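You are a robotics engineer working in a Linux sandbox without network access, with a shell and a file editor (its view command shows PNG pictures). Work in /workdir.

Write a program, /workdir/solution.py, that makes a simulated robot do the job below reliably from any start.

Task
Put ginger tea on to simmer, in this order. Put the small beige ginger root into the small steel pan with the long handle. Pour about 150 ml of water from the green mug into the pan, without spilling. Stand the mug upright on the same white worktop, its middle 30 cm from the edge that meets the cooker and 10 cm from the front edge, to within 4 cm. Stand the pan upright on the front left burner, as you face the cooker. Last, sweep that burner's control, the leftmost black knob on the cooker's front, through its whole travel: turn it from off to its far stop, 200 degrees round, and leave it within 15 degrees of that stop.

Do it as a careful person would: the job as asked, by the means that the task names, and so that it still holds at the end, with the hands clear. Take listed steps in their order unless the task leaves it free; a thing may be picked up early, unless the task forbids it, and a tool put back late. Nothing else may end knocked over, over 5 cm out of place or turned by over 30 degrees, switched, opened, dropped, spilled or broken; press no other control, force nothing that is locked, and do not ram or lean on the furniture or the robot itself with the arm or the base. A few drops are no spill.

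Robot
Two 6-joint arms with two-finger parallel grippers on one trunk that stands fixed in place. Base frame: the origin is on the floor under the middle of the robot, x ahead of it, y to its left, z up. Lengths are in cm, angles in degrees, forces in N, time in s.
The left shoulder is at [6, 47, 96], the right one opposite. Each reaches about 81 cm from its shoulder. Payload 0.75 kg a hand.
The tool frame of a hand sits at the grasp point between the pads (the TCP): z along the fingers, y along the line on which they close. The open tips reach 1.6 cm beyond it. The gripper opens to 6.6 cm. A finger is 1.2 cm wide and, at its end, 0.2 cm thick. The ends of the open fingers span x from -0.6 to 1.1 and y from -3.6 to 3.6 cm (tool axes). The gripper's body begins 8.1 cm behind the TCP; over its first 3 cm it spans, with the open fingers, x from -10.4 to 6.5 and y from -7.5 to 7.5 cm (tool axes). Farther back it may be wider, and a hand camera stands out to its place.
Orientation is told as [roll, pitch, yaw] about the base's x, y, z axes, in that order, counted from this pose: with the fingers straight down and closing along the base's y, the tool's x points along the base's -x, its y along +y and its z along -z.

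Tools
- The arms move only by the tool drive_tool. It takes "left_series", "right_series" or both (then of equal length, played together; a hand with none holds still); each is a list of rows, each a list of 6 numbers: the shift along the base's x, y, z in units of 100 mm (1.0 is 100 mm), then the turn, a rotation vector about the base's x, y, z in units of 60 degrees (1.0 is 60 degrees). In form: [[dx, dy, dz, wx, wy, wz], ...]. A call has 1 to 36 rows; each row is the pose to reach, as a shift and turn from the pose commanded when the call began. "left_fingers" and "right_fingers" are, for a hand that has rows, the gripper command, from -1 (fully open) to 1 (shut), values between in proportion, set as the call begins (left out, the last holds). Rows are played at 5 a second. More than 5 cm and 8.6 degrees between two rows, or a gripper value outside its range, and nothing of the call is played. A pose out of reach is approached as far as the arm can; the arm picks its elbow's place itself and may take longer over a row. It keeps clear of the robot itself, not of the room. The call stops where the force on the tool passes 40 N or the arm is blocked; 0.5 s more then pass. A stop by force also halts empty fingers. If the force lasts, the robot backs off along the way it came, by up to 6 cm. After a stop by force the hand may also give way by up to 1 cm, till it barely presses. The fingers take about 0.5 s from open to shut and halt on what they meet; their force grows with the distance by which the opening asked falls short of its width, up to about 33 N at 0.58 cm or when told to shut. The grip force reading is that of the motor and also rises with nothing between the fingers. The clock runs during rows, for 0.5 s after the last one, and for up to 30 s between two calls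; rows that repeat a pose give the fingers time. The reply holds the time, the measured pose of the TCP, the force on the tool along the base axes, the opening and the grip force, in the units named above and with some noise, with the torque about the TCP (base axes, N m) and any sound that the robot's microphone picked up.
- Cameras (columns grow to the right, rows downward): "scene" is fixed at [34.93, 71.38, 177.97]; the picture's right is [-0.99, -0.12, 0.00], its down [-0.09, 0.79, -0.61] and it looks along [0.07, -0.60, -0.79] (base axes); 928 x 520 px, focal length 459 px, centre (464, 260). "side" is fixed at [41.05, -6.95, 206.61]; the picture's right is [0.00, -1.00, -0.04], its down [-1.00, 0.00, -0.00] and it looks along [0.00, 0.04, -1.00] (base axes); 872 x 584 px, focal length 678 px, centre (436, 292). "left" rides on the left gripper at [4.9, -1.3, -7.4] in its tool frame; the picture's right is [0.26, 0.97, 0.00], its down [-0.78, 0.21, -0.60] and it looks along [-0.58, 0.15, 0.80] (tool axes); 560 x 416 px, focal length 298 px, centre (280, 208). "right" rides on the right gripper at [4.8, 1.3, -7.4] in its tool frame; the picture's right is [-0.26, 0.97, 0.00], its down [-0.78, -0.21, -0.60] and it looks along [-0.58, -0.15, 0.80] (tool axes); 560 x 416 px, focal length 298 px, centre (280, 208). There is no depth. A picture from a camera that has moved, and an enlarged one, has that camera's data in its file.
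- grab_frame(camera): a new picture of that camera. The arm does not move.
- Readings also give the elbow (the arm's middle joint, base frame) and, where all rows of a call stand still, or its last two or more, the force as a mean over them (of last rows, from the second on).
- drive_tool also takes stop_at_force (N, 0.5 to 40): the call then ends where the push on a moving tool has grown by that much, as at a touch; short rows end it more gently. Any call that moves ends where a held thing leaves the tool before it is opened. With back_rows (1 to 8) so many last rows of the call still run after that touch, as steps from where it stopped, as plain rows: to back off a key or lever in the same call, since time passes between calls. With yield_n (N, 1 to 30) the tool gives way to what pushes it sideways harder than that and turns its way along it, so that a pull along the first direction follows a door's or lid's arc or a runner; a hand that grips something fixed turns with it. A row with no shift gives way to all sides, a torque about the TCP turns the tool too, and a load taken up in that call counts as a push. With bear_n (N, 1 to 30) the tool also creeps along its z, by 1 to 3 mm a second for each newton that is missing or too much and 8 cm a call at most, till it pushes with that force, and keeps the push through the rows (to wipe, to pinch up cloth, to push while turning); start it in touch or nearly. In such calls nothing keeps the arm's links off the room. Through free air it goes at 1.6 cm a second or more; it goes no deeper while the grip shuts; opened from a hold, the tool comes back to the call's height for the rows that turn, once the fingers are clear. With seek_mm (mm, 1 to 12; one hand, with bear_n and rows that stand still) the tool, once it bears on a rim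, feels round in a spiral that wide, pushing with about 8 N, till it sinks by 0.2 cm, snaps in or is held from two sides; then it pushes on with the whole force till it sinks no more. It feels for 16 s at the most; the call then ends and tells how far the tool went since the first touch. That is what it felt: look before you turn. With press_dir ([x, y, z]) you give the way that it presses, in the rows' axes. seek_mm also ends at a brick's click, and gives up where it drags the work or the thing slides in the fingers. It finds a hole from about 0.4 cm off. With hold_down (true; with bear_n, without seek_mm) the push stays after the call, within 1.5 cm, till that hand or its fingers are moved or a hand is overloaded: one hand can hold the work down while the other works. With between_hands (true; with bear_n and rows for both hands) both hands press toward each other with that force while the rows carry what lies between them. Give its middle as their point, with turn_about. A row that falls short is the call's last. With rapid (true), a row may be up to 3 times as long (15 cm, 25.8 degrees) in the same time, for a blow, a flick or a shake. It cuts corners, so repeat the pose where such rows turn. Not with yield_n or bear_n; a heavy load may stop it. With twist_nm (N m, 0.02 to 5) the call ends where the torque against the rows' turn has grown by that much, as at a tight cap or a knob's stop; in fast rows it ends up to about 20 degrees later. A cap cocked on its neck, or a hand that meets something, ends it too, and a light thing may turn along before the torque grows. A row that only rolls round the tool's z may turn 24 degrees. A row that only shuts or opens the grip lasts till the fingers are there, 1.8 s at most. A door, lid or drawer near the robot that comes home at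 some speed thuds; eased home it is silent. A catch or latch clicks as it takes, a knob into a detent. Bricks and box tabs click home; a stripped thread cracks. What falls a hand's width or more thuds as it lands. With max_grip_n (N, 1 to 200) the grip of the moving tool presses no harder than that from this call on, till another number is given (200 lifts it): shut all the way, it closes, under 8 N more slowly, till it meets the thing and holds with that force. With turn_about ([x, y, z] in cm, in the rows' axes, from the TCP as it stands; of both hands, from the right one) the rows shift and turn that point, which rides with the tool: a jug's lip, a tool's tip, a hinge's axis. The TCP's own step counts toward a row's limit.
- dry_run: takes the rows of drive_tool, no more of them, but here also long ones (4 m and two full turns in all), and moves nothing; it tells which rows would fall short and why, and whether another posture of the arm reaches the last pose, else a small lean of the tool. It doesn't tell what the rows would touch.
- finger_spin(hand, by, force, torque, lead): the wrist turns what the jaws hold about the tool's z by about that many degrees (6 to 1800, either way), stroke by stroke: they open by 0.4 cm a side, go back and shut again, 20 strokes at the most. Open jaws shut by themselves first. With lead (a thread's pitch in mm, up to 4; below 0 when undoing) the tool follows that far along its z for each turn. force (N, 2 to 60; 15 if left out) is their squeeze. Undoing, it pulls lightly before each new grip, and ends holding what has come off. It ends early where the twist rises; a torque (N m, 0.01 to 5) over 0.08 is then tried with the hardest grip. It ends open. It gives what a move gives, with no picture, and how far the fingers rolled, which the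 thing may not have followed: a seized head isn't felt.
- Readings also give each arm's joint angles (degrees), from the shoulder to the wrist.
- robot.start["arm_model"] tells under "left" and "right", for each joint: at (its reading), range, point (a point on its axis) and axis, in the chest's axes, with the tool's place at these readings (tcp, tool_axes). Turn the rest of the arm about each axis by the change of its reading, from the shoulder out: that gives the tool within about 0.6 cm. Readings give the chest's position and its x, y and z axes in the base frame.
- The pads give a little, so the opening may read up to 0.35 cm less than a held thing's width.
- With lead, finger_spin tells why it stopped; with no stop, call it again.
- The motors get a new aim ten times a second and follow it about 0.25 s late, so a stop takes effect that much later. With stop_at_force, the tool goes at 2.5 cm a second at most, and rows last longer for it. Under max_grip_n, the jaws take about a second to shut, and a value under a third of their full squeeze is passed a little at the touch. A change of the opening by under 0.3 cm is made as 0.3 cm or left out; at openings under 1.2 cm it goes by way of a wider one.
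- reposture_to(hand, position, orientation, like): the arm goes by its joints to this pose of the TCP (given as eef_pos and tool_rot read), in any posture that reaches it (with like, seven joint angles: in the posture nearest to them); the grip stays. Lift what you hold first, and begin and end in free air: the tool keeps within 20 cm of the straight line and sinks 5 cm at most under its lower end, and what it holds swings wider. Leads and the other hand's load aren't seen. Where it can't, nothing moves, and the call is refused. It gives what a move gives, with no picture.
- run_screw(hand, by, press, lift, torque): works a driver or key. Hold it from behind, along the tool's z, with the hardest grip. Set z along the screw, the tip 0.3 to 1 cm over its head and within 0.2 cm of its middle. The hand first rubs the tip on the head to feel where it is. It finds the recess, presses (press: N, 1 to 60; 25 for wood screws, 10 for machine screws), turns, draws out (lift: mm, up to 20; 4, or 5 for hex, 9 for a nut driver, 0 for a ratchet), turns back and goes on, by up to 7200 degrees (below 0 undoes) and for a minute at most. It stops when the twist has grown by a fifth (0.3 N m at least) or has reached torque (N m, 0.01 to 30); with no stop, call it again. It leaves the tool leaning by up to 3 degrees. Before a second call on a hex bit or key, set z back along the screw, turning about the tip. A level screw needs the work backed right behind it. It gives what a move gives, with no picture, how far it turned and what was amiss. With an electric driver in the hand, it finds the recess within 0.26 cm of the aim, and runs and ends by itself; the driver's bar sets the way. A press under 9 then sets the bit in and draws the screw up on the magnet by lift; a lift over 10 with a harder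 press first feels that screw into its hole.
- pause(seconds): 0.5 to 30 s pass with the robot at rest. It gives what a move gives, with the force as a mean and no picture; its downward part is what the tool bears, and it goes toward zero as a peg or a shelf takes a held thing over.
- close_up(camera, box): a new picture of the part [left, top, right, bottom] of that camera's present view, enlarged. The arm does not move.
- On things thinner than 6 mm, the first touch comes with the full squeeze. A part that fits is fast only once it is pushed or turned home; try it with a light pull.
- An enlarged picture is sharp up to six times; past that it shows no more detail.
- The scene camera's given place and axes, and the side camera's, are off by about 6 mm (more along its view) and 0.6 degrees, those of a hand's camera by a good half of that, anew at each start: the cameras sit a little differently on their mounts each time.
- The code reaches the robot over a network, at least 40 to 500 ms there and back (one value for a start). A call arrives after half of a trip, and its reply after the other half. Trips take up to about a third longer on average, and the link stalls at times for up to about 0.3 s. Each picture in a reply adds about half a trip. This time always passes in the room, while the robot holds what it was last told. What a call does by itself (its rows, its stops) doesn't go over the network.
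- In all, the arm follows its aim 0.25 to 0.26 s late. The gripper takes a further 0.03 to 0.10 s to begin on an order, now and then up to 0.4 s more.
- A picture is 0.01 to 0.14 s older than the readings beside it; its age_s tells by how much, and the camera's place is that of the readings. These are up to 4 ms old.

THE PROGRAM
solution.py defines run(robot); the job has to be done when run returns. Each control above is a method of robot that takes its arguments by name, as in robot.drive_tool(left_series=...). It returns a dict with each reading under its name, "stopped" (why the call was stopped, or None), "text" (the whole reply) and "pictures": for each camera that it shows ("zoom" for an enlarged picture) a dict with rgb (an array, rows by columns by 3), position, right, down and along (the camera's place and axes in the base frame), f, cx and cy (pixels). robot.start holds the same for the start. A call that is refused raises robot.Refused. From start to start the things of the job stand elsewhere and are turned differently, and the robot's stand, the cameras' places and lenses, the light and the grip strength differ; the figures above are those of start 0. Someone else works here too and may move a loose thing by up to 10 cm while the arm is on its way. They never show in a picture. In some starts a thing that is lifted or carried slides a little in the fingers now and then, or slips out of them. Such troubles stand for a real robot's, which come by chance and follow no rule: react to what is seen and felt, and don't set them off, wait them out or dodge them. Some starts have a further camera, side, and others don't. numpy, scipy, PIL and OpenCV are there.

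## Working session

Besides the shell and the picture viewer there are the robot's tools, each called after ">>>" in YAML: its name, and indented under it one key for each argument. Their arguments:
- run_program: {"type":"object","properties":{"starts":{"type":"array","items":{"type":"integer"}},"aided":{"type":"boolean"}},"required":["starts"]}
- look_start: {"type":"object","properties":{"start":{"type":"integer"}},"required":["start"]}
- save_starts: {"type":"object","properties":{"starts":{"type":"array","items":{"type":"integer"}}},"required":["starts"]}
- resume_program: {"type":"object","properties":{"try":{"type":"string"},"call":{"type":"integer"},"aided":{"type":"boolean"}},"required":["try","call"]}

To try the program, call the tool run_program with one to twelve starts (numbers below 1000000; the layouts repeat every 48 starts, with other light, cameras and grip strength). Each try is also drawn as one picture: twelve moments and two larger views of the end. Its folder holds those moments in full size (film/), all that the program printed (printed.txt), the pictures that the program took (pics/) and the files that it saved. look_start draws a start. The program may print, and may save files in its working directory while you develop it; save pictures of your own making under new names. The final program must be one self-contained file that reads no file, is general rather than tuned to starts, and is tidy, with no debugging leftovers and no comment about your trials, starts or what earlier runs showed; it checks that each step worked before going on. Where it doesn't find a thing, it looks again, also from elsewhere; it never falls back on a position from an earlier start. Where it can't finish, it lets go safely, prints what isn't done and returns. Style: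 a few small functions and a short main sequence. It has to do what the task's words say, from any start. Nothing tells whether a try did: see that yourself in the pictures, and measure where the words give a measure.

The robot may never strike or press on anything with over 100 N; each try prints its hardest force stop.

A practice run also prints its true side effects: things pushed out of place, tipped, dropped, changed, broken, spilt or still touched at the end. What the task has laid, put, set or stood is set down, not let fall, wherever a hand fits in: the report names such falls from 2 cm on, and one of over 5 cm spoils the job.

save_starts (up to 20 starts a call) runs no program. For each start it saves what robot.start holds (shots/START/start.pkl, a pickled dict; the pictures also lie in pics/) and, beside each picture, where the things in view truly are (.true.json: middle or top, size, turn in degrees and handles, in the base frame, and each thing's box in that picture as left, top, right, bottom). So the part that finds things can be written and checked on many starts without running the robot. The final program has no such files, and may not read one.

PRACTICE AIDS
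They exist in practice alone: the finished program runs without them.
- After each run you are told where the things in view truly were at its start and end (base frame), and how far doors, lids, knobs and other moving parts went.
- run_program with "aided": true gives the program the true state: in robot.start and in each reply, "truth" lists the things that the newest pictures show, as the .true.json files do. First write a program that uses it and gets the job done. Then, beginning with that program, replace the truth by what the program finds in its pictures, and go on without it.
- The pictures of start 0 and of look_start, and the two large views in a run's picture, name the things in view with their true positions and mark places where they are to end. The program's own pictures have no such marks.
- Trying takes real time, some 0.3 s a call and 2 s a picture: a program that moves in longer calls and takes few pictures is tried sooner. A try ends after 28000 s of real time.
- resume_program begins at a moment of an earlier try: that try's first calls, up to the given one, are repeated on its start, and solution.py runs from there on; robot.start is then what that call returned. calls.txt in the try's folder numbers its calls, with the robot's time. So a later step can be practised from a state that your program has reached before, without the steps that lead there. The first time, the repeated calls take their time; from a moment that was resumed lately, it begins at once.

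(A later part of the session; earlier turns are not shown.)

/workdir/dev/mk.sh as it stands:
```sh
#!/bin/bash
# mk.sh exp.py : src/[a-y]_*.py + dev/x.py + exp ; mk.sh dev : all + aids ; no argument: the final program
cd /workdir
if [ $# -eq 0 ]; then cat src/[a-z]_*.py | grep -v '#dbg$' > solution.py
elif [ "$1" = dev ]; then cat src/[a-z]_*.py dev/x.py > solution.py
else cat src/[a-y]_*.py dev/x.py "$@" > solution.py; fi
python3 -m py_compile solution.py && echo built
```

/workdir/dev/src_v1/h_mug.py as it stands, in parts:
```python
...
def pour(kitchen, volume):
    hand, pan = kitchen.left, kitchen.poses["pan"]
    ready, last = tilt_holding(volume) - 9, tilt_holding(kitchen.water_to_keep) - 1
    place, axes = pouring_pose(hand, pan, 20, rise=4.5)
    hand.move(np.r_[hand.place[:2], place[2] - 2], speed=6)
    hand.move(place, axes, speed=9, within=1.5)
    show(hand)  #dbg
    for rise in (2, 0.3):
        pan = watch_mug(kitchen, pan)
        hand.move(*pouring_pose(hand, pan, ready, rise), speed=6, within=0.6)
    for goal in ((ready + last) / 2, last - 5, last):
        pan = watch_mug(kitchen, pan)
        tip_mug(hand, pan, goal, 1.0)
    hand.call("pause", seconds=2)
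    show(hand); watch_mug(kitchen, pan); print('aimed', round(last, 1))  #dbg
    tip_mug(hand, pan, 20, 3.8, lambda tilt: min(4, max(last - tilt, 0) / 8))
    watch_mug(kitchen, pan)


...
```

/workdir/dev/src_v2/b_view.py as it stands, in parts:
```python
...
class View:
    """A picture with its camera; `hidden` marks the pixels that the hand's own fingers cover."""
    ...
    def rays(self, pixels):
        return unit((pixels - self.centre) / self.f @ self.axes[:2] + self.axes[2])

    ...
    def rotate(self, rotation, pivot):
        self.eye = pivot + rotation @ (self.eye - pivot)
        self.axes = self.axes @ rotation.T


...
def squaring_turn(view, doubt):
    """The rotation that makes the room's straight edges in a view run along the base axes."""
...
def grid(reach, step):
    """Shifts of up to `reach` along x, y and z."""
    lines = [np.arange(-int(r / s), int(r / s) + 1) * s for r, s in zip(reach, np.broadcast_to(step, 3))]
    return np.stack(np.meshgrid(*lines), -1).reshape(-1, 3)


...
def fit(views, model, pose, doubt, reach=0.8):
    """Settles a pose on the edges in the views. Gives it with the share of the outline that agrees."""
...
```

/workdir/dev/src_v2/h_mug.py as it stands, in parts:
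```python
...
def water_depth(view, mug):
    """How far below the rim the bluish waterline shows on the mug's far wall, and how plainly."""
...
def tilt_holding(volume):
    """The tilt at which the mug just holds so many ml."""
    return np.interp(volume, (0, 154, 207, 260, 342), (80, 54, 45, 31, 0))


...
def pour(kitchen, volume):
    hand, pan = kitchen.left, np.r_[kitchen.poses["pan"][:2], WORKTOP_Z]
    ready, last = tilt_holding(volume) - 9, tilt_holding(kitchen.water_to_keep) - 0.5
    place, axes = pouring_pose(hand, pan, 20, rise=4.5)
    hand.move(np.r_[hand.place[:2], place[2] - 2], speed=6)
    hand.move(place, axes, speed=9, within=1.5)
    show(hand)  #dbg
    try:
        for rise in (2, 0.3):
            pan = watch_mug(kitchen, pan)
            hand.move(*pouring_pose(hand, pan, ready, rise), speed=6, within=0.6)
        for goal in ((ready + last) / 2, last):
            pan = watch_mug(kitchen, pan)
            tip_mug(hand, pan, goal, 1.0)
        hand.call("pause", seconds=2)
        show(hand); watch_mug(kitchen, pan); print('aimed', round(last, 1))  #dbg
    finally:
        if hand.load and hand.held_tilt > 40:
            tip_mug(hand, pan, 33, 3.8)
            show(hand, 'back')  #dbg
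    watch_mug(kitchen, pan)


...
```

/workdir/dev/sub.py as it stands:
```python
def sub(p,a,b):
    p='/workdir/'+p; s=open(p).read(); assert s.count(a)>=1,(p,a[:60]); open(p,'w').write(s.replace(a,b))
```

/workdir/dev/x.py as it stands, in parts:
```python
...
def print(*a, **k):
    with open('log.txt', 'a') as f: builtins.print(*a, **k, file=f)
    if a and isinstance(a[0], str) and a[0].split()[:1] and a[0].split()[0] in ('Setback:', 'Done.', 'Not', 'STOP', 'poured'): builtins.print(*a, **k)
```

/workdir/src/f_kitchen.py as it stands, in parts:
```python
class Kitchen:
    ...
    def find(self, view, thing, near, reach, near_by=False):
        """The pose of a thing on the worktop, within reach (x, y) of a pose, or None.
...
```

```bash
cd /workdir/dev && cat > ed.py <<'EOF'
from sub import sub
sub('src/h_mug.py', "tilt_holding(kitchen.water_to_keep) - 0.5", "tilt_holding(kitchen.water_to_keep) - 1")
EOF
python3 ed.py && cd .. && dev/mk.sh && python3 dev/lint.py; wc -l solution.py; grep -n "print\|dbg\|show(\|LOG\|truth\|open(" solution.py; cp solution.py dev/final_v3.py; rm -rf dev/src_v3; cp -r src dev/src_v3
```

```text
built
1399 lines
1399 solution.py
1371:                print(f"Setback: {trouble}")
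1384:            print(f"Setback: {trouble}")
1399:    print("Not done: " + "; ".join(step[0] for step in steps) if steps else "Done.")
```

>>> run_program:
  starts: [19235,19240,19208,19236,19209,19246,19245,19243,19238,19242,19220,19212]

```text
start 19235: the program ran to its end; ended at 421 s after 268 calls; force stops 0; side effects: none; picture: runs/089_start19235/film.png
truly, at the start (base frame, cm): ginger root middle [34.5, 10.3, 92.4], turned 101.0 degrees; milk pan middle [51.9, 11.9, 96.3], turned -125.0 degrees; mug middle [38.4, 22.9, 96.1], turned 150.0 degrees; left worktop top [44.0, 33.0, 91.4], turned -90.0 degrees; front left ring top [46.5, -16.5, 94.6], turned -90.0 degrees; front left knob middle [26.8, -12.9, 85.3], turned to 0.0 degrees (shut 0.0, open 200.0); burner cap middle [46.5, -57.5, 92.7], turned -90.0 degrees; back right knob middle [26.8, -50.0, 85.3], turned to 0.0 degrees (shut 0.0, open 200.0); front right knob middle [26.8, -61.1, 85.3], turned to 0.0 degrees (shut 0.0, open 200.0); right hob grate middle [58.2, -54.6, 92.7], turned -90.0 degrees; back left knob middle [26.8, -24.0, 85.3], turned to 0.0 degrees (shut 0.0, open 200.0); burner cap middle [46.5, -16.5, 92.7], turned -90.0 degrees; left hob grate middle [58.2, -19.4, 92.7], turned -90.0 degrees; pink gerbera middle [71.2, 8.6, 115.6], turned -90.0 degrees
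truly, at the end (base frame, cm): ginger root middle [46.9, -15.0, 96.1], turned 152.0 degrees; milk pan middle [42.2, -22.3, 99.5], turned -127.0 degrees; mug middle [40.4, 30.9, 96.1], turned 154.0 degrees; left worktop top [44.0, 33.0, 91.4], turned -90.0 degrees; front left ring top [46.5, -16.5, 94.6], turned -90.0 degrees; front left knob middle [26.8, -12.9, 85.3], turned to 200.0 degrees (shut 0.0, open 200.0); back right knob middle [26.8, -50.0, 85.3], turned to 0.0 degrees (shut 0.0, open 200.0); burner cap middle [46.5, -57.5, 92.7], turned -90.0 degrees; front right knob middle [26.8, -61.1, 85.3], turned to 0.0 degrees (shut 0.0, open 200.0); right hob grate middle [58.2, -54.6, 92.7], turned -90.0 degrees; back left knob middle [26.8, -24.0, 85.3], turned to 0.0 degrees (shut 0.0, open 200.0); orange middle [64.9, 39.8, 98.0], turned -54.0 degrees; burner cap middle [46.5, -16.5, 92.7], turned -90.0 degrees; left hob grate middle [58.2, -19.3, 92.7], turned -90.0 degrees
truly, parts that move: front left knob turns from 0 (shut) to 200 (open) degrees: 0 at the start, 0 to 200 on the way, 200 at the end; back right knob turns from 0 (shut) to 200 (open) degrees: 0 at the start, 0 to 0 on the way, 0 at the end; front right knob turns from 0 (shut) to 200 (open) degrees: 0 at the start, 0 to 0 on the way, 0 at the end; back left knob turns from 0 (shut) to 200 (open) degrees: 0 at the start, 0 to 0 on the way, 0 at the end; utensil drawer slides from 0 (shut) to 400 (open) mm: 0 at the start, 0 to 0 on the way, 0 at the end; oven door turns from 0 (shut) to 88 (open) degrees: -0 at the start, -0 to -0 on the way, -0 at the end
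Done.

start 19240: the program ran to its end; ended at 420 s after 219 calls; force stops 0; side effects: none; picture: runs/089_start19240/film.png
truly, at the start (base frame, cm): ginger root middle [34.5, 11.4, 92.4], turned -84.0 degrees; milk pan middle [51.9, 11.9, 96.3], turned -125.0 degrees; mug middle [38.4, 22.9, 96.1], turned 150.0 degrees; left worktop top [44.0, 33.0, 91.4], turned -90.0 degrees; front left ring top [46.5, -16.5, 94.6], turned -90.0 degrees; front left knob middle [26.8, -12.9, 85.3], turned to 0.0 degrees (shut 0.0, open 200.0); burner cap middle [46.5, -57.5, 92.7], turned -90.0 degrees; back right knob middle [26.8, -50.0, 85.3], turned to 0.0 degrees (shut 0.0, open 200.0); front right knob middle [26.8, -61.1, 85.3], turned to 0.0 degrees (shut 0.0, open 200.0); right hob grate middle [58.2, -54.6, 92.7], turned -90.0 degrees; back left knob middle [26.8, -24.0, 85.3], turned to 0.0 degrees (shut 0.0, open 200.0); burner cap middle [46.5, -16.5, 92.7], turned -90.0 degrees; pink gerbera middle [71.2, 8.6, 115.6], turned -90.0 degrees; left hob grate middle [58.2, -19.4, 92.7], turned -90.0 degrees; apple middle [65.5, 25.2, 97.5], turned -104.0 degrees; pink gerbera middle [71.4, 13.8, 115.3], turned -90.0 degrees
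truly, at the end (base frame, cm): ginger root middle [46.6, -15.0, 96.1], turned -36.0 degrees; milk pan middle [41.8, -21.7, 99.5], turned -126.0 degrees; mug middle [40.3, 31.1, 96.1], turned 158.0 degrees; left worktop top [44.0, 33.0, 91.4], turned -90.0 degrees; front left ring top [46.5, -16.5, 94.6], turned -90.0 degrees; front left knob middle [26.8, -12.9, 85.3], turned to 200.0 degrees (shut 0.0, open 200.0); back right knob middle [26.8, -50.0, 85.3], turned to 0.0 degrees (shut 0.0, open 200.0); burner cap middle [46.5, -57.5, 92.7], turned -90.0 degrees; front right knob middle [26.8, -61.1, 85.3], turned to 0.0 degrees (shut 0.0, open 200.0); right hob grate middle [58.2, -54.6, 92.7], turned -90.0 degrees; back left knob middle [26.8, -24.0, 85.3], turned to 0.0 degrees (shut 0.0, open 200.0); orange middle [64.9, 39.8, 98.0], turned -54.0 degrees; burner cap middle [46.5, -16.5, 92.7], turned -90.0 degrees
truly, parts that move: front left knob turns from 0 (shut) to 200 (open) degrees: 0 at the start, 0 to 200 on the way, 200 at the end; back right knob turns from 0 (shut) to 200 (open) degrees: 0 at the start, 0 to 0 on the way, 0 at the end; front right knob turns from 0 (shut) to 200 (open) degrees: 0 at the start, 0 to 0 on the way, 0 at the end; back left knob turns from 0 (shut) to 200 (open) degrees: 0 at the start, 0 to 0 on the way, 0 at the end; utensil drawer slides from 0 (shut) to 400 (open) mm: 0 at the start, 0 to 0 on the way, 0 at the end; oven door turns from 0 (shut) to 88 (open) degrees: -0 at the start, -0 to -0 on the way, -0 at the end
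Done.

start 19208: the program ran to its end; ended at 484 s after 241 calls; force stops 0; side effects: ginger root was let fall 2 cm into its place; picture: runs/089_start19208/film.png
truly, at the start (base frame, cm): ginger root middle [43.6, -3.0, 92.4], turned 64.0 degrees; milk pan middle [61.9, 1.9, 96.3], turned -125.0 degrees; mug middle [48.4, 12.9, 96.1], turned 150.0 degrees; left worktop top [54.0, 23.0, 91.4], turned -90.0 degrees; front left ring top [56.5, -26.5, 94.6], turned -90.0 degrees; front left knob middle [36.8, -22.9, 85.3], turned to 0.0 degrees (shut 0.0, open 200.0); back right knob middle [36.8, -60.0, 85.3], turned to 0.0 degrees (shut 0.0, open 200.0); back left knob middle [36.8, -34.0, 85.3], turned to 0.0 degrees (shut 0.0, open 200.0); front right knob middle [36.8, -71.1, 85.3], turned to 0.0 degrees (shut 0.0, open 200.0); burner cap middle [56.5, -67.5, 92.7], turned -90.0 degrees; burner cap middle [56.5, -26.5, 92.7], turned -90.0 degrees
truly, at the end (base frame, cm): ginger root middle [57.6, -25.0, 96.1], turned 134.0 degrees; milk pan middle [51.8, -31.9, 99.5], turned -127.0 degrees; mug middle [49.4, 20.9, 96.1], turned 154.0 degrees; left worktop top [54.0, 23.0, 91.4], turned -90.0 degrees; front left ring top [56.5, -26.5, 94.6], turned -90.0 degrees; front left knob middle [36.8, -22.9, 85.3], turned to 200.0 degrees (shut 0.0, open 200.0); back left knob middle [36.8, -34.0, 85.3], turned to 0.0 degrees (shut 0.0, open 200.0); back right knob middle [36.8, -60.0, 85.3], turned to 0.0 degrees (shut 0.0, open 200.0); front right knob middle [36.8, -71.1, 85.3], turned to 0.0 degrees (shut 0.0, open 200.0); burner cap middle [56.5, -26.5, 92.7], turned -90.0 degrees; burner cap middle [56.5, -67.5, 92.7], turned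 -90.0 degrees
truly, parts that move: front left knob turns from 0 (shut) to 200 (open) degrees: 0 at the start, 0 to 200 on the way, 200 at the end; back right knob turns from 0 (shut) to 200 (open) degrees: 0 at the start, 0 to 0 on the way, 0 at the end; back left knob turns from 0 (shut) to 200 (open) degrees: 0 at the start, 0 to 0 on the way, 0 at the end; front right knob turns from 0 (shut) to 200 (open) degrees: 0 at the start, 0 to 0 on the way, 0 at the end; utensil drawer slides from 0 (shut) to 400 (open) mm: 0 at the start, 0 to 0 on the way, 0 at the end; oven door turns from 0 (shut) to 88 (open) degrees: -0 at the start, -0 to -0 on the way, -0 at the end
Done.

start 19236: the program ran to its end; ended at 420 s after 236 calls; force stops 0; side effects: ginger root was let fall 2 cm into its place; picture: runs/089_start19236/film.png
truly, at the start (base frame, cm): ginger root middle [43.8, -1.8, 92.4], turned -97.0 degrees; milk pan middle [61.9, 1.9, 96.3], turned -125.0 degrees; mug middle [48.4, 12.9, 96.1], turned 150.0 degrees; left worktop top [54.0, 23.0, 91.4], turned -90.0 degrees; front left ring top [56.5, -26.5, 94.6], turned -90.0 degrees; front left knob middle [36.8, -22.9, 85.3], turned to 0.0 degrees (shut 0.0, open 200.0); back left knob middle [36.8, -34.0, 85.3], turned to 0.0 degrees (shut 0.0, open 200.0); back right knob middle [36.8, -60.0, 85.3], turned to 0.0 degrees (shut 0.0, open 200.0); front right knob middle [36.8, -71.1, 85.3], turned to 0.0 degrees (shut 0.0, open 200.0); burner cap middle [56.5, -26.5, 92.7], turned -90.0 degrees; burner cap middle [56.5, -67.5, 92.7], turned -90.0 degrees
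truly, at the end (base frame, cm): ginger root middle [57.0, -25.4, 96.2], turned -37.0 degrees; milk pan middle [51.7, -32.2, 99.5], turned -126.0 degrees; mug middle [50.0, 21.3, 96.1], turned 162.0 degrees; left worktop top [54.0, 23.0, 91.4], turned -90.0 degrees; front left ring top [56.5, -26.5, 94.6], turned -90.0 degrees; front left knob middle [36.8, -22.9, 85.3], turned to 198.5 degrees (shut 0.0, open 200.0); back left knob middle [36.8, -34.0, 85.3], turned to 0.0 degrees (shut 0.0, open 200.0); back right knob middle [36.8, -60.0, 85.3], turned to 0.0 degrees (shut 0.0, open 200.0); front right knob middle [36.8, -71.1, 85.3], turned to 0.0 degrees (shut 0.0, open 200.0); burner cap middle [56.5, -26.5, 92.7], turned -90.0 degrees; burner cap middle [56.5, -67.5, 92.7], turned -90.0 degrees
truly, parts that move: front left knob turns from 0 (shut) to 200 (open) degrees: 0 at the start, 0 to 200 on the way, 198.5 at the end; back left knob turns from 0 (shut) to 200 (open) degrees: 0 at the start, 0 to 0 on the way, 0 at the end; back right knob turns from 0 (shut) to 200 (open) degrees: 0 at the start, 0 to 0 on the way, 0 at the end; front right knob turns from 0 (shut) to 200 (open) degrees: 0 at the start, 0 to 0 on the way, 0 at the end; utensil drawer slides from 0 (shut) to 400 (open) mm: 0 at the start, 0 to 0 on the way, 0 at the end; oven door turns from 0 (shut) to 88 (open) degrees: -0 at the start, -0 to -0 on the way, -0 at the end
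Done.

start 19209: the program ran to its end; ended at 413 s after 218 calls; force stops 0; side effects: ginger root was let fall 3 cm into its place; picture: runs/089_start19209/film.png
truly, at the start (base frame, cm): ginger root middle [34.2, -9.9, 92.4], turned -83.0 degrees; milk pan middle [51.9, -8.1, 96.3], turned -125.0 degrees; mug middle [38.4, 2.9, 96.1], turned 150.0 degrees; left worktop top [44.0, 13.0, 91.4], turned -90.0 degrees; front left ring top [46.5, -36.5, 94.6], turned -90.0 degrees; front left knob middle [26.8, -32.9, 85.3], turned to 0.0 degrees (shut 0.0, open 200.0); burner cap middle [46.5, -36.5, 92.7], turned -90.0 degrees; back left knob middle [26.8, -44.0, 85.3], turned to 0.0 degrees (shut 0.0, open 200.0); pink gerbera middle [71.2, -11.4, 115.6], turned -90.0 degrees
truly, at the end (base frame, cm): ginger root middle [46.0, -36.1, 96.1], turned -38.0 degrees; milk pan middle [41.5, -42.4, 99.5], turned -125.0 degrees; mug middle [40.5, 10.9, 96.1], turned 158.0 degrees; left worktop top [44.0, 13.0, 91.4], turned -90.0 degrees; front left ring top [46.5, -36.5, 94.6], turned -90.0 degrees; front left knob middle [26.8, -32.9, 85.3], turned to 200.0 degrees (shut 0.0, open 200.0); back left knob middle [26.8, -44.0, 85.3], turned to 0.0 degrees (shut 0.0, open 200.0); burner cap middle [46.5, -36.5, 92.7], turned -90.0 degrees; left hob grate middle [58.2, -39.3, 92.7], turned -90.0 degrees; back right knob middle [26.8, -70.0, 85.3], turned to 0.0 degrees (shut 0.0, open 200.0); burner cap middle [46.5, -77.5, 92.7], turned -90.0 degrees
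truly, parts that move: front left knob turns from 0 (shut) to 200 (open) degrees: 0 at the start, 0 to 200 on the way, 200 at the end; back left knob turns from 0 (shut) to 200 (open) degrees: 0 at the start, 0 to 0 on the way, 0 at the end; back right knob turns from 0 (shut) to 200 (open) degrees: 0 at the start, 0 to 0 on the way, 0 at the end; utensil drawer slides from 0 (shut) to 400 (open) mm: 0 at the start, 0 to 0 on the way, 0 at the end; front right knob turns from 0 (shut) to 200 (open) degrees: 0 at the start, 0 to 0 on the way, 0 at the end; oven door turns from 0 (shut) to 88 (open) degrees: -0 at the start, -0 to -0 on the way, -0 at the end
Done.

start 19246: the program ran to its end; ended at 395 s after 239 calls; force stops 0; side effects: ginger root was let fall 3 cm into its place; picture: runs/089_start19246/film.png
truly, at the start (base frame, cm): ginger root middle [39.3, -6.9, 92.4], turned -94.0 degrees; milk pan middle [56.9, -3.2, 96.3], turned -125.0 degrees; mug middle [43.5, 7.9, 96.1], turned 150.0 degrees; left worktop top [49.0, 18.0, 91.4], turned -90.0 degrees; front left ring top [51.5, -31.5, 94.6], turned -90.0 degrees; front left knob middle [31.8, -27.9, 85.3], turned to 0.0 degrees (shut 0.0, open 200.0); burner cap middle [51.5, -31.5, 92.7], turned -90.0 degrees; back left knob middle [31.8, -39.0, 85.3], turned to 0.0 degrees (shut 0.0, open 200.0)
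truly, at the end (base frame, cm): ginger root middle [52.1, -29.2, 96.2], turned -37.0 degrees; milk pan middle [47.0, -36.3, 99.5], turned -123.0 degrees; mug middle [44.9, 15.4, 96.1], turned 166.0 degrees; left worktop top [49.0, 18.0, 91.4], turned -90.0 degrees; front left ring top [51.5, -31.5, 94.6], turned -90.0 degrees; front left knob middle [31.8, -27.9, 85.3], turned to 200.0 degrees (shut 0.0, open 200.0); back left knob middle [31.8, -39.0, 85.3], turned to 0.0 degrees (shut 0.0, open 200.0); back right knob middle [31.8, -65.0, 85.3], turned to 0.0 degrees (shut 0.0, open 200.0); burner cap middle [51.5, -31.5, 92.7], turned -90.0 degrees; burner cap middle [51.5, -72.5, 92.7], turned -90.0 degrees; front right knob middle [31.8, -76.1, 85.3], turned to 0.0 degrees (shut 0.0, open 200.0); left hob grate middle [63.1, -34.4, 92.7], turned -90.0 degrees
truly, parts that move: front left knob turns from 0 (shut) to 200 (open) degrees: 0 at the start, 0 to 200 on the way, 200 at the end; back left knob turns from 0 (shut) to 200 (open) degrees: 0 at the start, 0 to 0 on the way, 0 at the end; back right knob turns from 0 (shut) to 200 (open) degrees: 0 at the start, 0 to 0 on the way, 0 at the end; utensil drawer slides from 0 (shut) to 400 (open) mm: 0 at the start, 0 to 0 on the way, 0 at the end; oven door turns from 0 (shut) to 88 (open) degrees: -0 at the start, -0 to -0 on the way, -0 at the end; front right knob turns from 0 (shut) to 200 (open) degrees: 0 at the start, 0 to 0 on the way, 0 at the end
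Done.

start 19245: the program ran to its end; ended at 382 s after 215 calls; force stops 0; side effects: none; picture: runs/089_start19245/film.png
truly, at the start (base frame, cm): ginger root middle [34.6, -0.6, 92.4], turned 88.0 degrees; milk pan middle [51.9, 1.9, 96.3], turned -125.0 degrees; mug middle [38.4, 12.9, 96.1], turned 150.0 degrees; left worktop top [44.0, 23.0, 91.4], turned -90.0 degrees; front left ring top [46.5, -26.5, 94.6], turned -90.0 degrees; front left knob middle [26.8, -22.9, 85.3], turned to 0.0 degrees (shut 0.0, open 200.0); back left knob middle [26.8, -34.0, 85.3], turned to 0.0 degrees (shut 0.0, open 200.0); back right knob middle [26.8, -60.0, 85.3], turned to 0.0 degrees (shut 0.0, open 200.0); burner cap middle [46.5, -26.5, 92.7], turned -90.0 degrees; burner cap middle [46.5, -67.5, 92.7], turned -90.0 degrees; left hob grate middle [58.2, -29.4, 92.7], turned -90.0 degrees; right hob grate middle [58.2, -64.6, 92.7], turned -90.0 degrees; front right knob middle [26.8, -71.1, 85.3], turned to 0.0 degrees (shut 0.0, open 200.0); pink gerbera middle [71.2, -1.4, 115.6], turned -90.0 degrees
truly, at the end (base frame, cm): ginger root middle [45.5, -25.9, 96.1], turned 141.0 degrees; milk pan middle [41.5, -32.6, 99.5], turned -125.0 degrees; mug middle [40.2, 21.4, 96.1], turned 159.0 degrees; left worktop top [44.0, 23.0, 91.4], turned -90.0 degrees; front left ring top [46.5, -26.5, 94.6], turned -90.0 degrees; front left knob middle [26.8, -22.9, 85.3], turned to 200.0 degrees (shut 0.0, open 200.0); back left knob middle [26.8, -34.0, 85.3], turned to 0.0 degrees (shut 0.0, open 200.0); back right knob middle [26.8, -60.0, 85.3], turned to 0.0 degrees (shut 0.0, open 200.0); burner cap middle [46.5, -26.5, 92.7],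 turned -90.0 degrees; burner cap middle [46.5, -67.5, 92.7], turned -90.0 degrees; front right knob middle [26.8, -71.1, 85.3], turned to 0.0 degrees (shut 0.0, open 200.0); left hob grate middle [58.2, -29.3, 92.7], turned -90.0 degrees; right hob grate middle [58.2, -64.6, 92.7], turned -90.0 degrees
truly, parts that move: front left knob turns from 0 (shut) to 200 (open) degrees: 0 at the start, 0 to 200 on the way, 200 at the end; back left knob turns from 0 (shut) to 200 (open) degrees: 0 at the start, 0 to 0 on the way, 0 at the end; back right knob turns from 0 (shut) to 200 (open) degrees: 0 at the start, 0 to 0 on the way, 0 at the end; front right knob turns from 0 (shut) to 200 (open) degrees: 0 at the start, 0 to 0 on the way, 0 at the end; utensil drawer slides from 0 (shut) to 400 (open) mm: 0 at the start, 0 to 0 on the way, 0 at the end; oven door turns from 0 (shut) to 88 (open) degrees: -0 at the start, -0 to -0 on the way, -0 at the end
Done.

start 19243: the program ran to its end; ended at 365 s after 216 calls; force stops 0; side effects: none; picture: runs/089_start19243/film.png
truly, at the start (base frame, cm): ginger root middle [33.3, 4.2, 92.4], turned -112.0 degrees; milk pan middle [51.9, 6.9, 96.3], turned -125.0 degrees; mug middle [38.4, 17.9, 96.1], turned 150.0 degrees; left worktop top [44.0, 28.0, 91.4], turned -90.0 degrees; front left ring top [46.5, -21.5, 94.6], turned -90.0 degrees; front left knob middle [26.8, -17.9, 85.3], turned to 0.0 degrees (shut 0.0, open 200.0); back right knob middle [26.8, -55.0, 85.3], turned to 0.0 degrees (shut 0.0, open 200.0); burner cap middle [46.5, -62.5, 92.7], turned -90.0 degrees; back left knob middle [26.8, -29.0, 85.3], turned to 0.0 degrees (shut 0.0, open 200.0); front right knob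 middle [26.8, -66.1, 85.3], turned to 0.0 degrees (shut 0.0, open 200.0); right hob grate middle [58.2, -59.6, 92.7], turned -90.0 degrees; burner cap middle [46.5, -21.5, 92.7], turned -90.0 degrees; left hob grate middle [58.2, -24.4, 92.7], turned -90.0 degrees; apple middle [65.5, 20.2, 97.5], turned -104.0 degrees; pink gerbera middle [71.2, 3.6, 115.6], turned -90.0 degrees; pink gerbera middle [71.4, 8.8, 115.3], turned -90.0 degrees
truly, at the end (base frame, cm): ginger root middle [46.2, -19.0, 96.1], turned -38.0 degrees; milk pan middle [42.0, -26.2, 99.5], turned -125.0 degrees; mug middle [40.6, 26.6, 96.1], turned 148.0 degrees; left worktop top [44.0, 28.0, 91.4], turned -90.0 degrees; front left ring top [46.5, -21.5, 94.6], turned -90.0 degrees; front left knob middle [26.8, -17.9, 85.3], turned to 196.7 degrees (shut 0.0, open 200.0); back right knob middle [26.8, -55.0, 85.3], turned to 0.0 degrees (shut 0.0, open 200.0); burner cap middle [46.5, -62.5, 92.7], turned -90.0 degrees; back left knob middle [26.8, -29.0, 85.3], turned to 0.0 degrees (shut 0.0, open 200.0); front right knob middle [26.8, -66.1, 85.3], turned to 0.0 degrees (shut 0.0, open 200.0); right hob grate middle [58.2, -59.6, 92.7], turned -90.0 degrees; burner cap middle [46.5, -21.5, 92.7], turned -90.0 degrees; left hob grate middle [58.2, -24.3, 92.7], turned -90.0 degrees; orange middle [64.9, 34.8, 98.0], turned -54.0 degrees
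truly, parts that move: front left knob turns from 0 (shut) to 200 (open) degrees: 0 at the start, 0 to 200 on the way, 196.7 at the end; back right knob turns from 0 (shut) to 200 (open) degrees: 0 at the start, 0 to 0 on the way, 0 at the end; back left knob turns from 0 (shut) to 200 (open) degrees: 0 at the start, 0 to 0 on the way, 0 at the end; front right knob turns from 0 (shut) to 200 (open) degrees: 0 at the start, 0 to 0 on the way, 0 at the end; utensil drawer slides from 0 (shut) to 400 (open) mm: 0 at the start, 0 to 0 on the way, 0 at the end; oven door turns from 0 (shut) to 88 (open) degrees: -0 at the start, -0 to -0 on the way, -0 at the end
Done.

start 19238: the program ran to its end; ended at 477 s after 236 calls; force stops 0; side effects: none; picture: runs/089_start19238/film.png
truly, at the start (base frame, cm): ginger root middle [38.5, 11.1, 92.4], turned 111.0 degrees; milk pan middle [56.9, 16.9, 96.3], turned -125.0 degrees; mug middle [43.4, 27.9, 96.1], turned 150.0 degrees; left worktop top [49.0, 38.0, 91.4], turned -90.0 degrees; front left ring top [51.5, -11.5, 94.6], turned -90.0 degrees; front left knob middle [31.8, -7.9, 85.3], turned to 0.0 degrees (shut 0.0, open 200.0); back right knob middle [31.8, -45.0, 85.3], turned to 0.0 degrees (shut 0.0, open 200.0); front right knob middle [31.8, -56.1, 85.3], turned to 0.0 degrees (shut 0.0, open 200.0); burner cap middle [51.5, -52.5, 92.7], turned -90.0 degrees; right hob grate middle [63.2, -49.6, 92.7], turned -90.0 degrees; back left knob middle [31.8, -19.0, 85.3], turned to 0.0 degrees (shut 0.0, open 200.0)
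truly, at the end (base frame, cm): ginger root middle [51.2, -10.9, 96.1], turned 157.0 degrees; milk pan middle [46.3, -18.0, 99.5], turned -127.0 degrees; mug middle [45.6, 35.2, 96.1], turned 160.0 degrees; left worktop top [49.0, 38.0, 91.4], turned -90.0 degrees; front left ring top [51.5, -11.5, 94.6], turned -90.0 degrees; front left knob middle [31.8, -7.9, 85.3], turned to 200.0 degrees (shut 0.0, open 200.0); back right knob middle [31.8, -45.0, 85.3], turned to 0.0 degrees (shut 0.0, open 200.0); front right knob middle [31.8, -56.1, 85.3], turned to 0.0 degrees (shut 0.0, open 200.0); burner cap middle [51.5, -52.5, 92.7], turned -90.0 degrees; right hob grate middle [63.2, -49.6, 92.7], turned -90.0 degrees; back left knob middle [31.8, -19.0, 85.3], turned to 0.0 degrees (shut 0.0, open 200.0)
truly, parts that move: front left knob turns from 0 (shut) to 200 (open) degrees: 0 at the start, 0 to 200 on the way, 200 at the end; back right knob turns from 0 (shut) to 200 (open) degrees: 0 at the start, 0 to 0 on the way, 0 at the end; front right knob turns from 0 (shut) to 200 (open) degrees: 0 at the start, 0 to 0 on the way, 0 at the end; back left knob turns from 0 (shut) to 200 (open) degrees: 0 at the start, 0 to 0 on the way, 0 at the end; utensil drawer slides from 0 (shut) to 400 (open) mm: 0 at the start, 0 to 0 on the way, 0 at the end; oven door turns from 0 (shut) to 88 (open) degrees: -0 at the start, -0 to -0 on the way, -0 at the end
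Done.

start 19242: the program ran to its end; ended at 379 s after 235 calls; force stops 0; side effects: none; picture: runs/089_start19242/film.png
truly, at the start (base frame, cm): ginger root middle [39.1, 13.9, 92.4], turned -96.0 degrees; milk pan middle [56.9, 16.9, 96.3], turned -125.0 degrees; mug middle [43.4, 27.9, 96.1], turned 150.0 degrees; left worktop top [49.0, 38.0, 91.4], turned -90.0 degrees; front left ring top [51.5, -11.5, 94.6], turned -90.0 degrees; front left knob middle [31.8, -7.9, 85.3], turned to 0.0 degrees (shut 0.0, open 200.0); back right knob middle [31.8, -45.0, 85.3], turned to 0.0 degrees (shut 0.0, open 200.0); front right knob middle [31.8, -56.1, 85.3], turned to 0.0 degrees (shut 0.0, open 200.0); burner cap middle [51.5, -52.5, 92.7], turned -90.0 degrees; right hob grate middle [63.2, -49.6, 92.7], turned -90.0 degrees; back left knob middle [31.8, -19.0, 85.3], turned to 0.0 degrees (shut 0.0, open 200.0)
truly, at the end (base frame, cm): ginger root middle [48.7, -8.9, 96.1], turned -17.0 degrees; milk pan middle [45.4, -16.1, 99.5], turned -123.0 degrees; mug middle [45.5, 35.6, 96.1], turned 155.0 degrees; left worktop top [49.0, 38.0, 91.4], turned -90.0 degrees; front left ring top [51.5, -11.5, 94.6], turned -90.0 degrees; front left knob middle [31.8, -7.9, 85.3], turned to 200.0 degrees (shut 0.0, open 200.0); back right knob middle [31.8, -45.0, 85.3], turned to 0.0 degrees (shut 0.0, open 200.0); front right knob middle [31.8, -56.1, 85.3], turned to 0.0 degrees (shut 0.0, open 200.0); burner cap middle [51.5, -52.5, 92.7], turned -90.0 degrees; right hob grate middle [63.2, -49.6, 92.7], turned -90.0 degrees; back left knob middle [31.8, -19.0, 85.3], turned to 0.0 degrees (shut 0.0, open 200.0)
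truly, parts that move: front left knob turns from 0 (shut) to 200 (open) degrees: 0 at the start, 0 to 200 on the way, 200 at the end; back right knob turns from 0 (shut) to 200 (open) degrees: 0 at the start, 0 to 0 on the way, 0 at the end; front right knob turns from 0 (shut) to 200 (open) degrees: 0 at the start, 0 to 0 on the way, 0 at the end; back left knob turns from 0 (shut) to 200 (open) degrees: 0 at the start, 0 to 0 on the way, 0 at the end; utensil drawer slides from 0 (shut) to 400 (open) mm: 0 at the start, 0 to 0 on the way, 0 at the end; oven door turns from 0 (shut) to 88 (open) degrees: -0 at the start, -0 to -0 on the way, -0 at the end
Done.

start 19220: the program ran to its end; ended at 391 s after 221 calls; force stops 0; side effects: none; picture: runs/089_start19220/film.png
truly, at the start (base frame, cm): ginger root middle [39.5, 11.9, 92.4], turned -85.0 degrees; milk pan middle [56.9, 11.9, 96.3], turned -125.0 degrees; mug middle [43.4, 22.9, 96.1], turned 150.0 degrees; left worktop top [49.0, 33.0, 91.4], turned -90.0 degrees; front left ring top [51.5, -16.5, 94.6], turned -90.0 degrees; front left knob middle [31.8, -12.9, 85.3], turned to 0.0 degrees (shut 0.0, open 200.0); back right knob middle [31.8, -50.0, 85.3], turned to 0.0 degrees (shut 0.0, open 200.0); burner cap middle [51.5, -57.5, 92.7], turned -90.0 degrees; front right knob middle [31.8, -61.1, 85.3], turned to 0.0 degrees (shut 0.0, open 200.0); back left knob middle [31.8, -24.0, 85.3], turned to 0.0 degrees (shut 0.0, open 200.0); right hob grate middle [63.2, -54.6, 92.7], turned -90.0 degrees; burner cap middle [51.5, -16.5, 92.7], turned -90.0 degrees
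truly, at the end (base frame, cm): ginger root middle [50.7, -17.0, 96.1], turned -39.0 degrees; milk pan middle [46.7, -23.2, 99.5], turned -127.0 degrees; mug middle [45.4, 30.3, 96.1], turned 161.0 degrees; left worktop top [49.0, 33.0, 91.4], turned -90.0 degrees; front left ring top [51.5, -16.5, 94.6], turned -90.0 degrees; front left knob middle [31.8, -12.9, 85.3], turned to 200.0 degrees (shut 0.0, open 200.0); back right knob middle [31.8, -50.0, 85.3], turned to 0.0 degrees (shut 0.0, open 200.0); front right knob middle [31.8, -61.1, 85.3], turned to 0.0 degrees (shut 0.0, open 200.0); burner cap middle [51.5, -57.5, 92.7], turned -90.0 degrees; back left knob middle [31.8, -24.0, 85.3], turned to 0.0 degrees (shut 0.0, open 200.0); right hob grate middle [63.2, -54.6, 92.7], turned -90.0 degrees; burner cap middle [51.5, -16.5, 92.7], turned -90.0 degrees
truly, parts that move: front left knob turns from 0 (shut) to 200 (open) degrees: 0 at the start, 0 to 200 on the way, 200 at the end; back right knob turns from 0 (shut) to 200 (open) degrees: 0 at the start, 0 to 0 on the way, 0 at the end; front right knob turns from 0 (shut) to 200 (open) degrees: 0 at the start, 0 to 0 on the way, 0 at the end; back left knob turns from 0 (shut) to 200 (open) degrees: 0 at the start, 0 to 0 on the way, 0 at the end; utensil drawer slides from 0 (shut) to 400 (open) mm: 0 at the start, 0 to 0 on the way, 0 at the end; oven door turns from 0 (shut) to 88 (open) degrees: -0 at the start, -0 to -0 on the way, -0 at the end
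Done.

start 19212: the program ran to its end; ended at 460 s after 253 calls; force stops 0; side effects: none; picture: runs/089_start19212/film.png
truly, at the start (base frame, cm): ginger root middle [33.8, 6.8, 92.4], turned 82.0 degrees; milk pan middle [51.9, 11.9, 96.3], turned -125.0 degrees; mug middle [38.4, 22.9, 96.1], turned 150.0 degrees; left worktop top [44.0, 33.0, 91.4], turned -90.0 degrees; front left ring top [46.5, -16.5, 94.6], turned -90.0 degrees; front left knob middle [26.8, -12.9, 85.3], turned to 0.0 degrees (shut 0.0, open 200.0); burner cap middle [46.5, -57.5, 92.7], turned -90.0 degrees; back right knob middle [26.8, -50.0, 85.3], turned to 0.0 degrees (shut 0.0, open 200.0); front right knob middle [26.8, -61.1, 85.3], turned to 0.0 degrees (shut 0.0, open 200.0); right hob grate middle [58.2, -54.6, 92.7], turned -90.0 degrees; back left knob middle [26.8, -24.0, 85.3], turned to 0.0 degrees (shut 0.0, open 200.0); burner cap middle [46.5, -16.5, 92.7], turned -90.0 degrees; pink gerbera middle [71.2, 8.6, 115.6], turned -90.0 degrees; left hob grate middle [58.2, -19.4, 92.7], turned -90.0 degrees; pink gerbera middle [71.4, 13.8, 115.3], turned -90.0 degrees
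truly, at the end (base frame, cm): ginger root middle [48.1, -11.6, 96.1], turned 153.0 degrees; milk pan middle [42.1, -20.6, 99.5], turned -119.0 degrees; mug middle [40.9, 31.8, 96.1], turned 157.0 degrees; left worktop top [44.0, 33.0, 91.4], turned -90.0 degrees; front left ring top [46.5, -16.5, 94.6], turned -90.0 degrees; front left knob middle [26.8, -12.9, 85.3], turned to 200.0 degrees (shut 0.0, open 200.0); back right knob middle [26.8, -50.0, 85.3], turned to 0.0 degrees (shut 0.0, open 200.0); burner cap middle [46.5, -57.5, 92.7], turned -90.0 degrees; front right knob middle [26.8, -61.1, 85.3], turned to 0.0 degrees (shut 0.0, open 200.0); right hob grate middle [58.2, -54.6, 92.7], turned -90.0 degrees; back left knob middle [26.8, -24.0, 85.3], turned to 0.0 degrees (shut 0.0, open 200.0); orange middle [64.9, 39.9, 98.0], turned -54.0 degrees; burner cap middle [46.5, -16.5, 92.7], turned -90.0 degrees; left hob grate middle [58.2, -19.3, 92.7], turned -90.0 degrees
truly, parts that move: front left knob turns from 0 (shut) to 200 (open) degrees: 0 at the start, 0 to 200 on the way, 200 at the end; back right knob turns from 0 (shut) to 200 (open) degrees: 0 at the start, 0 to 0 on the way, 0 at the end; front right knob turns from 0 (shut) to 200 (open) degrees: 0 at the start, 0 to 0 on the way, 0 at the end; back left knob turns from 0 (shut) to 200 (open) degrees: 0 at the start, 0 to 0 on the way, 0 at the end; utensil drawer slides from 0 (shut) to 400 (open) mm: 0 at the start, 0 to 0 on the way, 0 at the end; oven door turns from 0 (shut) to 88 (open) degrees: -0 at the start, -0 to -0 on the way, -0 at the end
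Done.
```

```bash
cd /workdir; ls runs/089_start19235/pics | tr '\n' ' '; sed -n 30,50p runs/089_start19235/calls.txt | cut -c1-200; cat runs/089_start19235/pics/$(ls runs/089_start19235/pics | grep zoom.json | sed -n 5p)
```

```text
000_left.json 000_left.png 000_right.json 000_right.png 000_scene.json 000_scene.png 000_side.json 000_side.png 003_scene.json 003_scene.png 004_zoom.json 004_zoom.png 007_left.json 007_left.png 011_scene.json 011_scene.png 012_zoom.json 012_zoom.png 016_left.json 016_left.png 021_left.json 021_left.png 034_left.json 034_left.png 049_left.json 049_left.png 053_left.json 053_left.png 054_zoom.json 054_zoom.png 058_left.json 058_left.png 059_zoom.json 059_zoom.png 062_left.json 062_left.png 063_zoom.json 063_zoom.png 067_right.json 067_right.png 072_left.json 072_left.png 077_left.json 077_left.png 087_right.json 087_right.png 088_zoom.json 088_zoom.png 091_right.json 091_right.png 092_zoom.json 092_zoom.png 094_right.json 094_right.png 095_zoom.json 095_zoom.png 098_right.json 098_right.png 099_zoom.json 099_zoom.png 104_right.json 104_right.png 105_zoom.json 105_zoom.png 124_left.json 124_left.png 125_zoom.json 125_zoom.png 128_left.json 128_left.png 129_zoom.json 129_zoom.png 134_left.json 134_left.png 135_zoom.json 135_zoom.png 140_left.json 140_left.png 142_left.json 142_left.png 164_left.json 164_left.png 165_zoom.json 165_zoom.png 169_left.json 169_left.png 170_zoom.json 170_zoom.png 173_left.json 173_left.png 174_zoom.json 174_zoom.png 182_right.json 182_right.png 185_right.json 185_right.png 190_right.json 190_right.png 215_right.json 215_right.png 220_right.json 220_right.png 223_right.json 223_right.png 235_right.json 235_right.png 245_right.json 245_right.png 255_right.json 255_right.png 267_right.json 267_right.png 278_right.json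 278_right.png 289_right.json 289_right.png 300_right.json 300_right.png 30 38.9 s drive_tool
31 39.9 s drive_tool
32 42.1 s drive_tool
33 43.1 s drive_tool
34 44.1 s drive_tool
35 45.9 s drive_tool
36 47.5 s drive_tool
37 50.5 s drive_tool
38 52.1 s drive_tool
39 53.3 s reposture_to
40 54.3 s drive_tool
41 54.4 s grab_frame
42 56.0 s reposture_to
43 57.0 s drive_tool
44 57.1 s grab_frame
45 58.5 s close_up
46 60.4 s reposture_to
47 61.4 s drive_tool
48 61.5 s grab_frame
49 63.0 s close_up
50 64.8 s reposture_to
{"position": [30.72, 25.65, 118.03], "right": [0.4068, 0.9135, -0.004], "down": [0.7167, -0.3165, 0.6213], "along": [0.5663, -0.2556, -0.7836], "f": 931.5, "cx": 247.2, "cy": 412.9, "age_s": 0.037}
```

```bash
cd /workdir && cat > dev/t46.py <<'EOF'
import sys, glob, json, os, re
import numpy as np
from PIL import Image
sys.path.insert(0, 'dev')
import final_v3 as S
def load(p):
    d = json.load(open(p[:-4] + '.json')); d['rgb'] = np.array(Image.open(p).convert('RGB')); return S.View(d)
for run in sorted(glob.glob(f'runs/{sys.argv[1]}_*')):
    pics = sorted(glob.glob(run + '/pics/*.png'))
    out = []
    for a, b in zip(pics, pics[1:]):
        if a.endswith('left.png') and b.endswith('zoom.png') and not a.endswith('000_left.png'):
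            v, z = load(a), load(b)
            aimed = z.rays(z.size[None] / 2.0)[0]
            R = S.squaring_turn(v, 3.0)
            at = z.eye + aimed * (S.WORKTOP_Z + 7 - z.eye[2]) / aimed[2] - 7 * S.Z
            v.rotate(R, v.eye); z.rotate(R, z.eye)
            best = max((S.find(v, S.MUG, np.r_[at, 150, 0, 0], S.grid((4, 4, 1.6), 0.8), True),), key=lambda p: 0)
            if best is None: out.append((os.path.basename(a)[:3], None)); continue
            mug, score = S.fit([v, z], S.mug_model, best, [1, 1, 1, 5, 0, 0], 0.3)
            depth, plain = S.water_depth(z, mug)
            ok = score > 0.22 and plain > np.interp(depth, (5, 7.5), (0.25, 0.1))
            out.append((os.path.basename(a)[:3], round((S.MUG_DEPTH - depth) * np.pi * S.MUG_BORE ** 2) if ok else None))
    before = [v for n, v in out[:3] if v is not None]; after = [v for n, v in out[3:] if v is not None]
    print(run, [v for n, v in out], 'poured', np.median(before) - np.median(after) if before and after else None, flush=True)
EOF
python3 dev/t46.py 089
```

```text
runs/089_start19208 [221, 214, 212, 68, 55, 60] poured 154.0
runs/089_start19209 [215, 216, 205, 85, 67, None] poured 139.0
runs/089_start19212 [203, 207, 218, 31, 50, None] poured 166.5
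runs/089_start19220 [205, 205, 204, 53, 89, 52] poured 152.0
runs/089_start19235 [216, 212, 213, 93, 91, 91, 93, 75, 85] poured 122.0
runs/089_start19236 [212, 208, 204, 73, 69, 66] poured 139.0
runs/089_start19238 [200, 193, 197, 52, 30, 38] poured 159.0
runs/089_start19240 [213, 209, 209, 61, 62, 59] poured 148.0
runs/089_start19242 [206, 205, 208, 43, 61, 55] poured 151.0
runs/089_start19243 [213, 206, 205, 56, 64, 67] poured 142.0
runs/089_start19245 [223, 222, 216, 105, 94, 95] poured 127.0
runs/089_start19246 [213, 205, 198, 73, 64, 72] poured 133.0
```

View /workdir/runs/089_start19242/film.png

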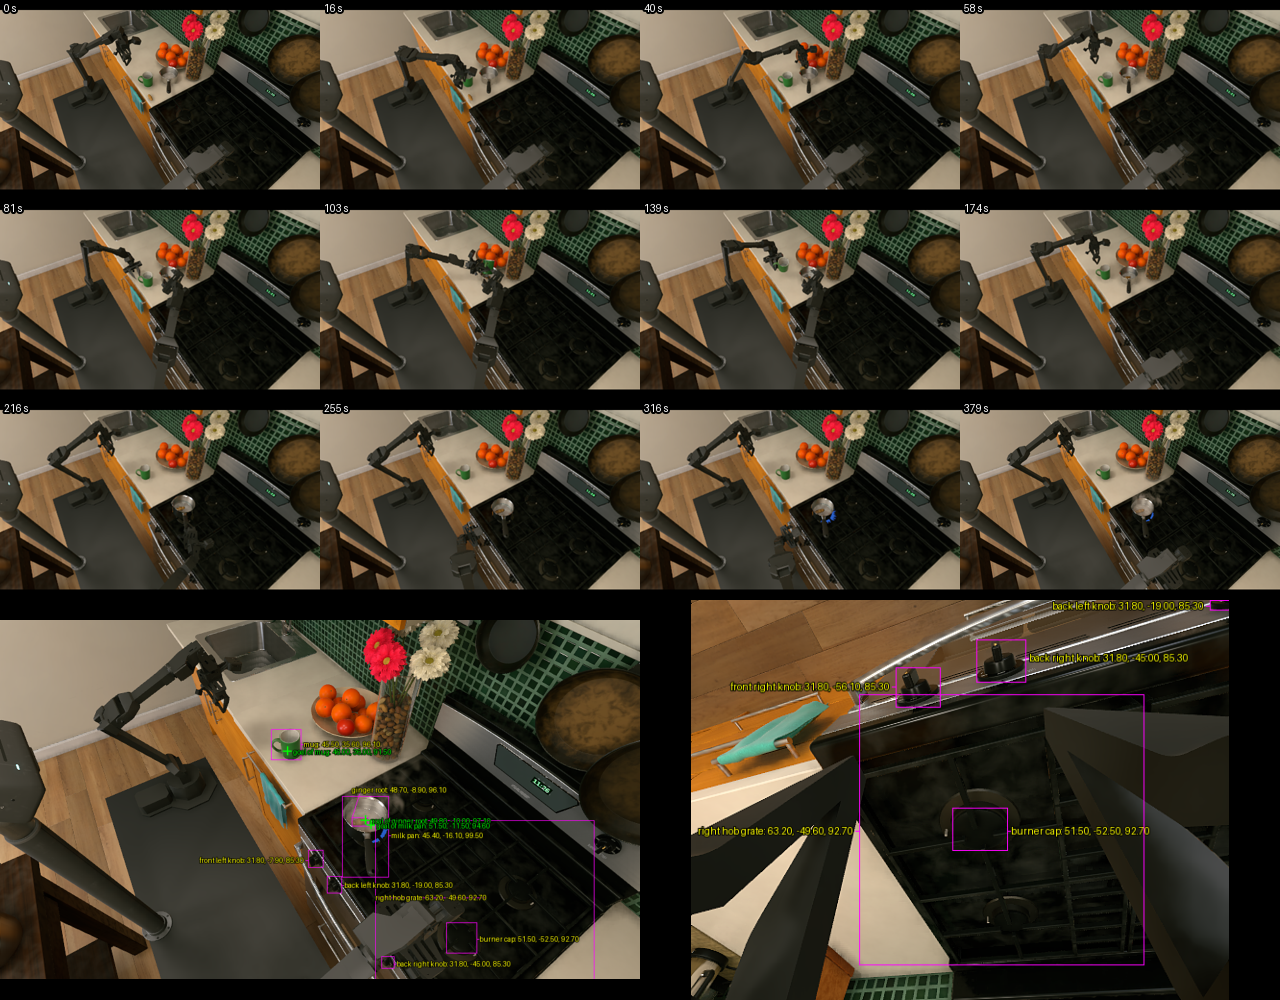

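```bash
cd /workdir && python3 dev/t46.py 061; for s in 19235 19245 19246; do grep -n -B6 -A4 pause runs/089_start$s/calls.txt | cut -d- -f2- | tr '\n' ';'; echo; done; grep -n -B2 -A7 pause runs/088_start14403/calls.txt | tr '\n' ';'
```

```text
runs/061_start144 [206, 202, 199, 56, None, None, 54, 51, 51] poured 149.5
runs/061_start145 [216, 210, 229, 99, 72, None] poured 130.5
runs/061_start146 [212, 204, 202, 61, 50, 63] poured 143.0
runs/061_start147 [202, 199, 199] poured None
runs/061_start148 [228, 212, 210, 70, 72, 67] poured 142.0
runs/061_start150 [219, 215, 210, 77, 59, 68] poured 147.0
runs/061_start166 [205, 198, 196, 64, 66, 49, 60, None, 53] poured 138.0
runs/061_start167 [202, 202, 200, 60, 57, 57] poured 145.0
runs/061_start169 [206, 199, 196, 51, 49, 52] poured 148.0
runs/061_start171 [229, 204, 199, 54, 37, 36] poured 167.0
runs/061_start174 [217, 213, 212, None, None, 49] poured 164.0
runs/061_start187 [208, 210, 208, 54, 49, 65] poured 154.0
78 104.9 s grab_frame;79 105.2 s close_up;80 111.3 s drive_tool;81 111.4 s grab_frame;82 111.7 s close_up;83 118.7 s drive_tool;84:84 121.3 s pause;85 124.1 s drive_tool;86 124.2 s grab_frame;87 124.5 s close_up;88 127.8 s drive_tool;
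80 125.5 s grab_frame;81 126.0 s close_up;82 132.3 s drive_tool;83 132.5 s grab_frame;84 133.0 s close_up;85 139.2 s drive_tool;86:86 141.9 s pause;87 144.9 s drive_tool;88 145.2 s grab_frame;89 145.7 s close_up;90 149.3 s drive_tool;
85 119.5 s grab_frame;86 119.8 s close_up;87 126.7 s drive_tool;88 126.8 s grab_frame;89 127.2 s close_up;90 133.4 s drive_tool;91:91 136.1 s pause;92 139.2 s drive_tool;93 139.3 s grab_frame;94 139.7 s close_up;95 143.6 s drive_tool;
85-85 119.1 s close_up;86-86 126.3 s drive_tool;87:87 129.0 s pause;88-88 129.1 s grab_frame;89-89 129.5 s close_up;90-90 135.5 s drive_tool;91-91 135.7 s grab_frame;92-92 136.0 s close_up;93-93 139.8 s drive_tool;94-94 143.8 s drive_tool;
```

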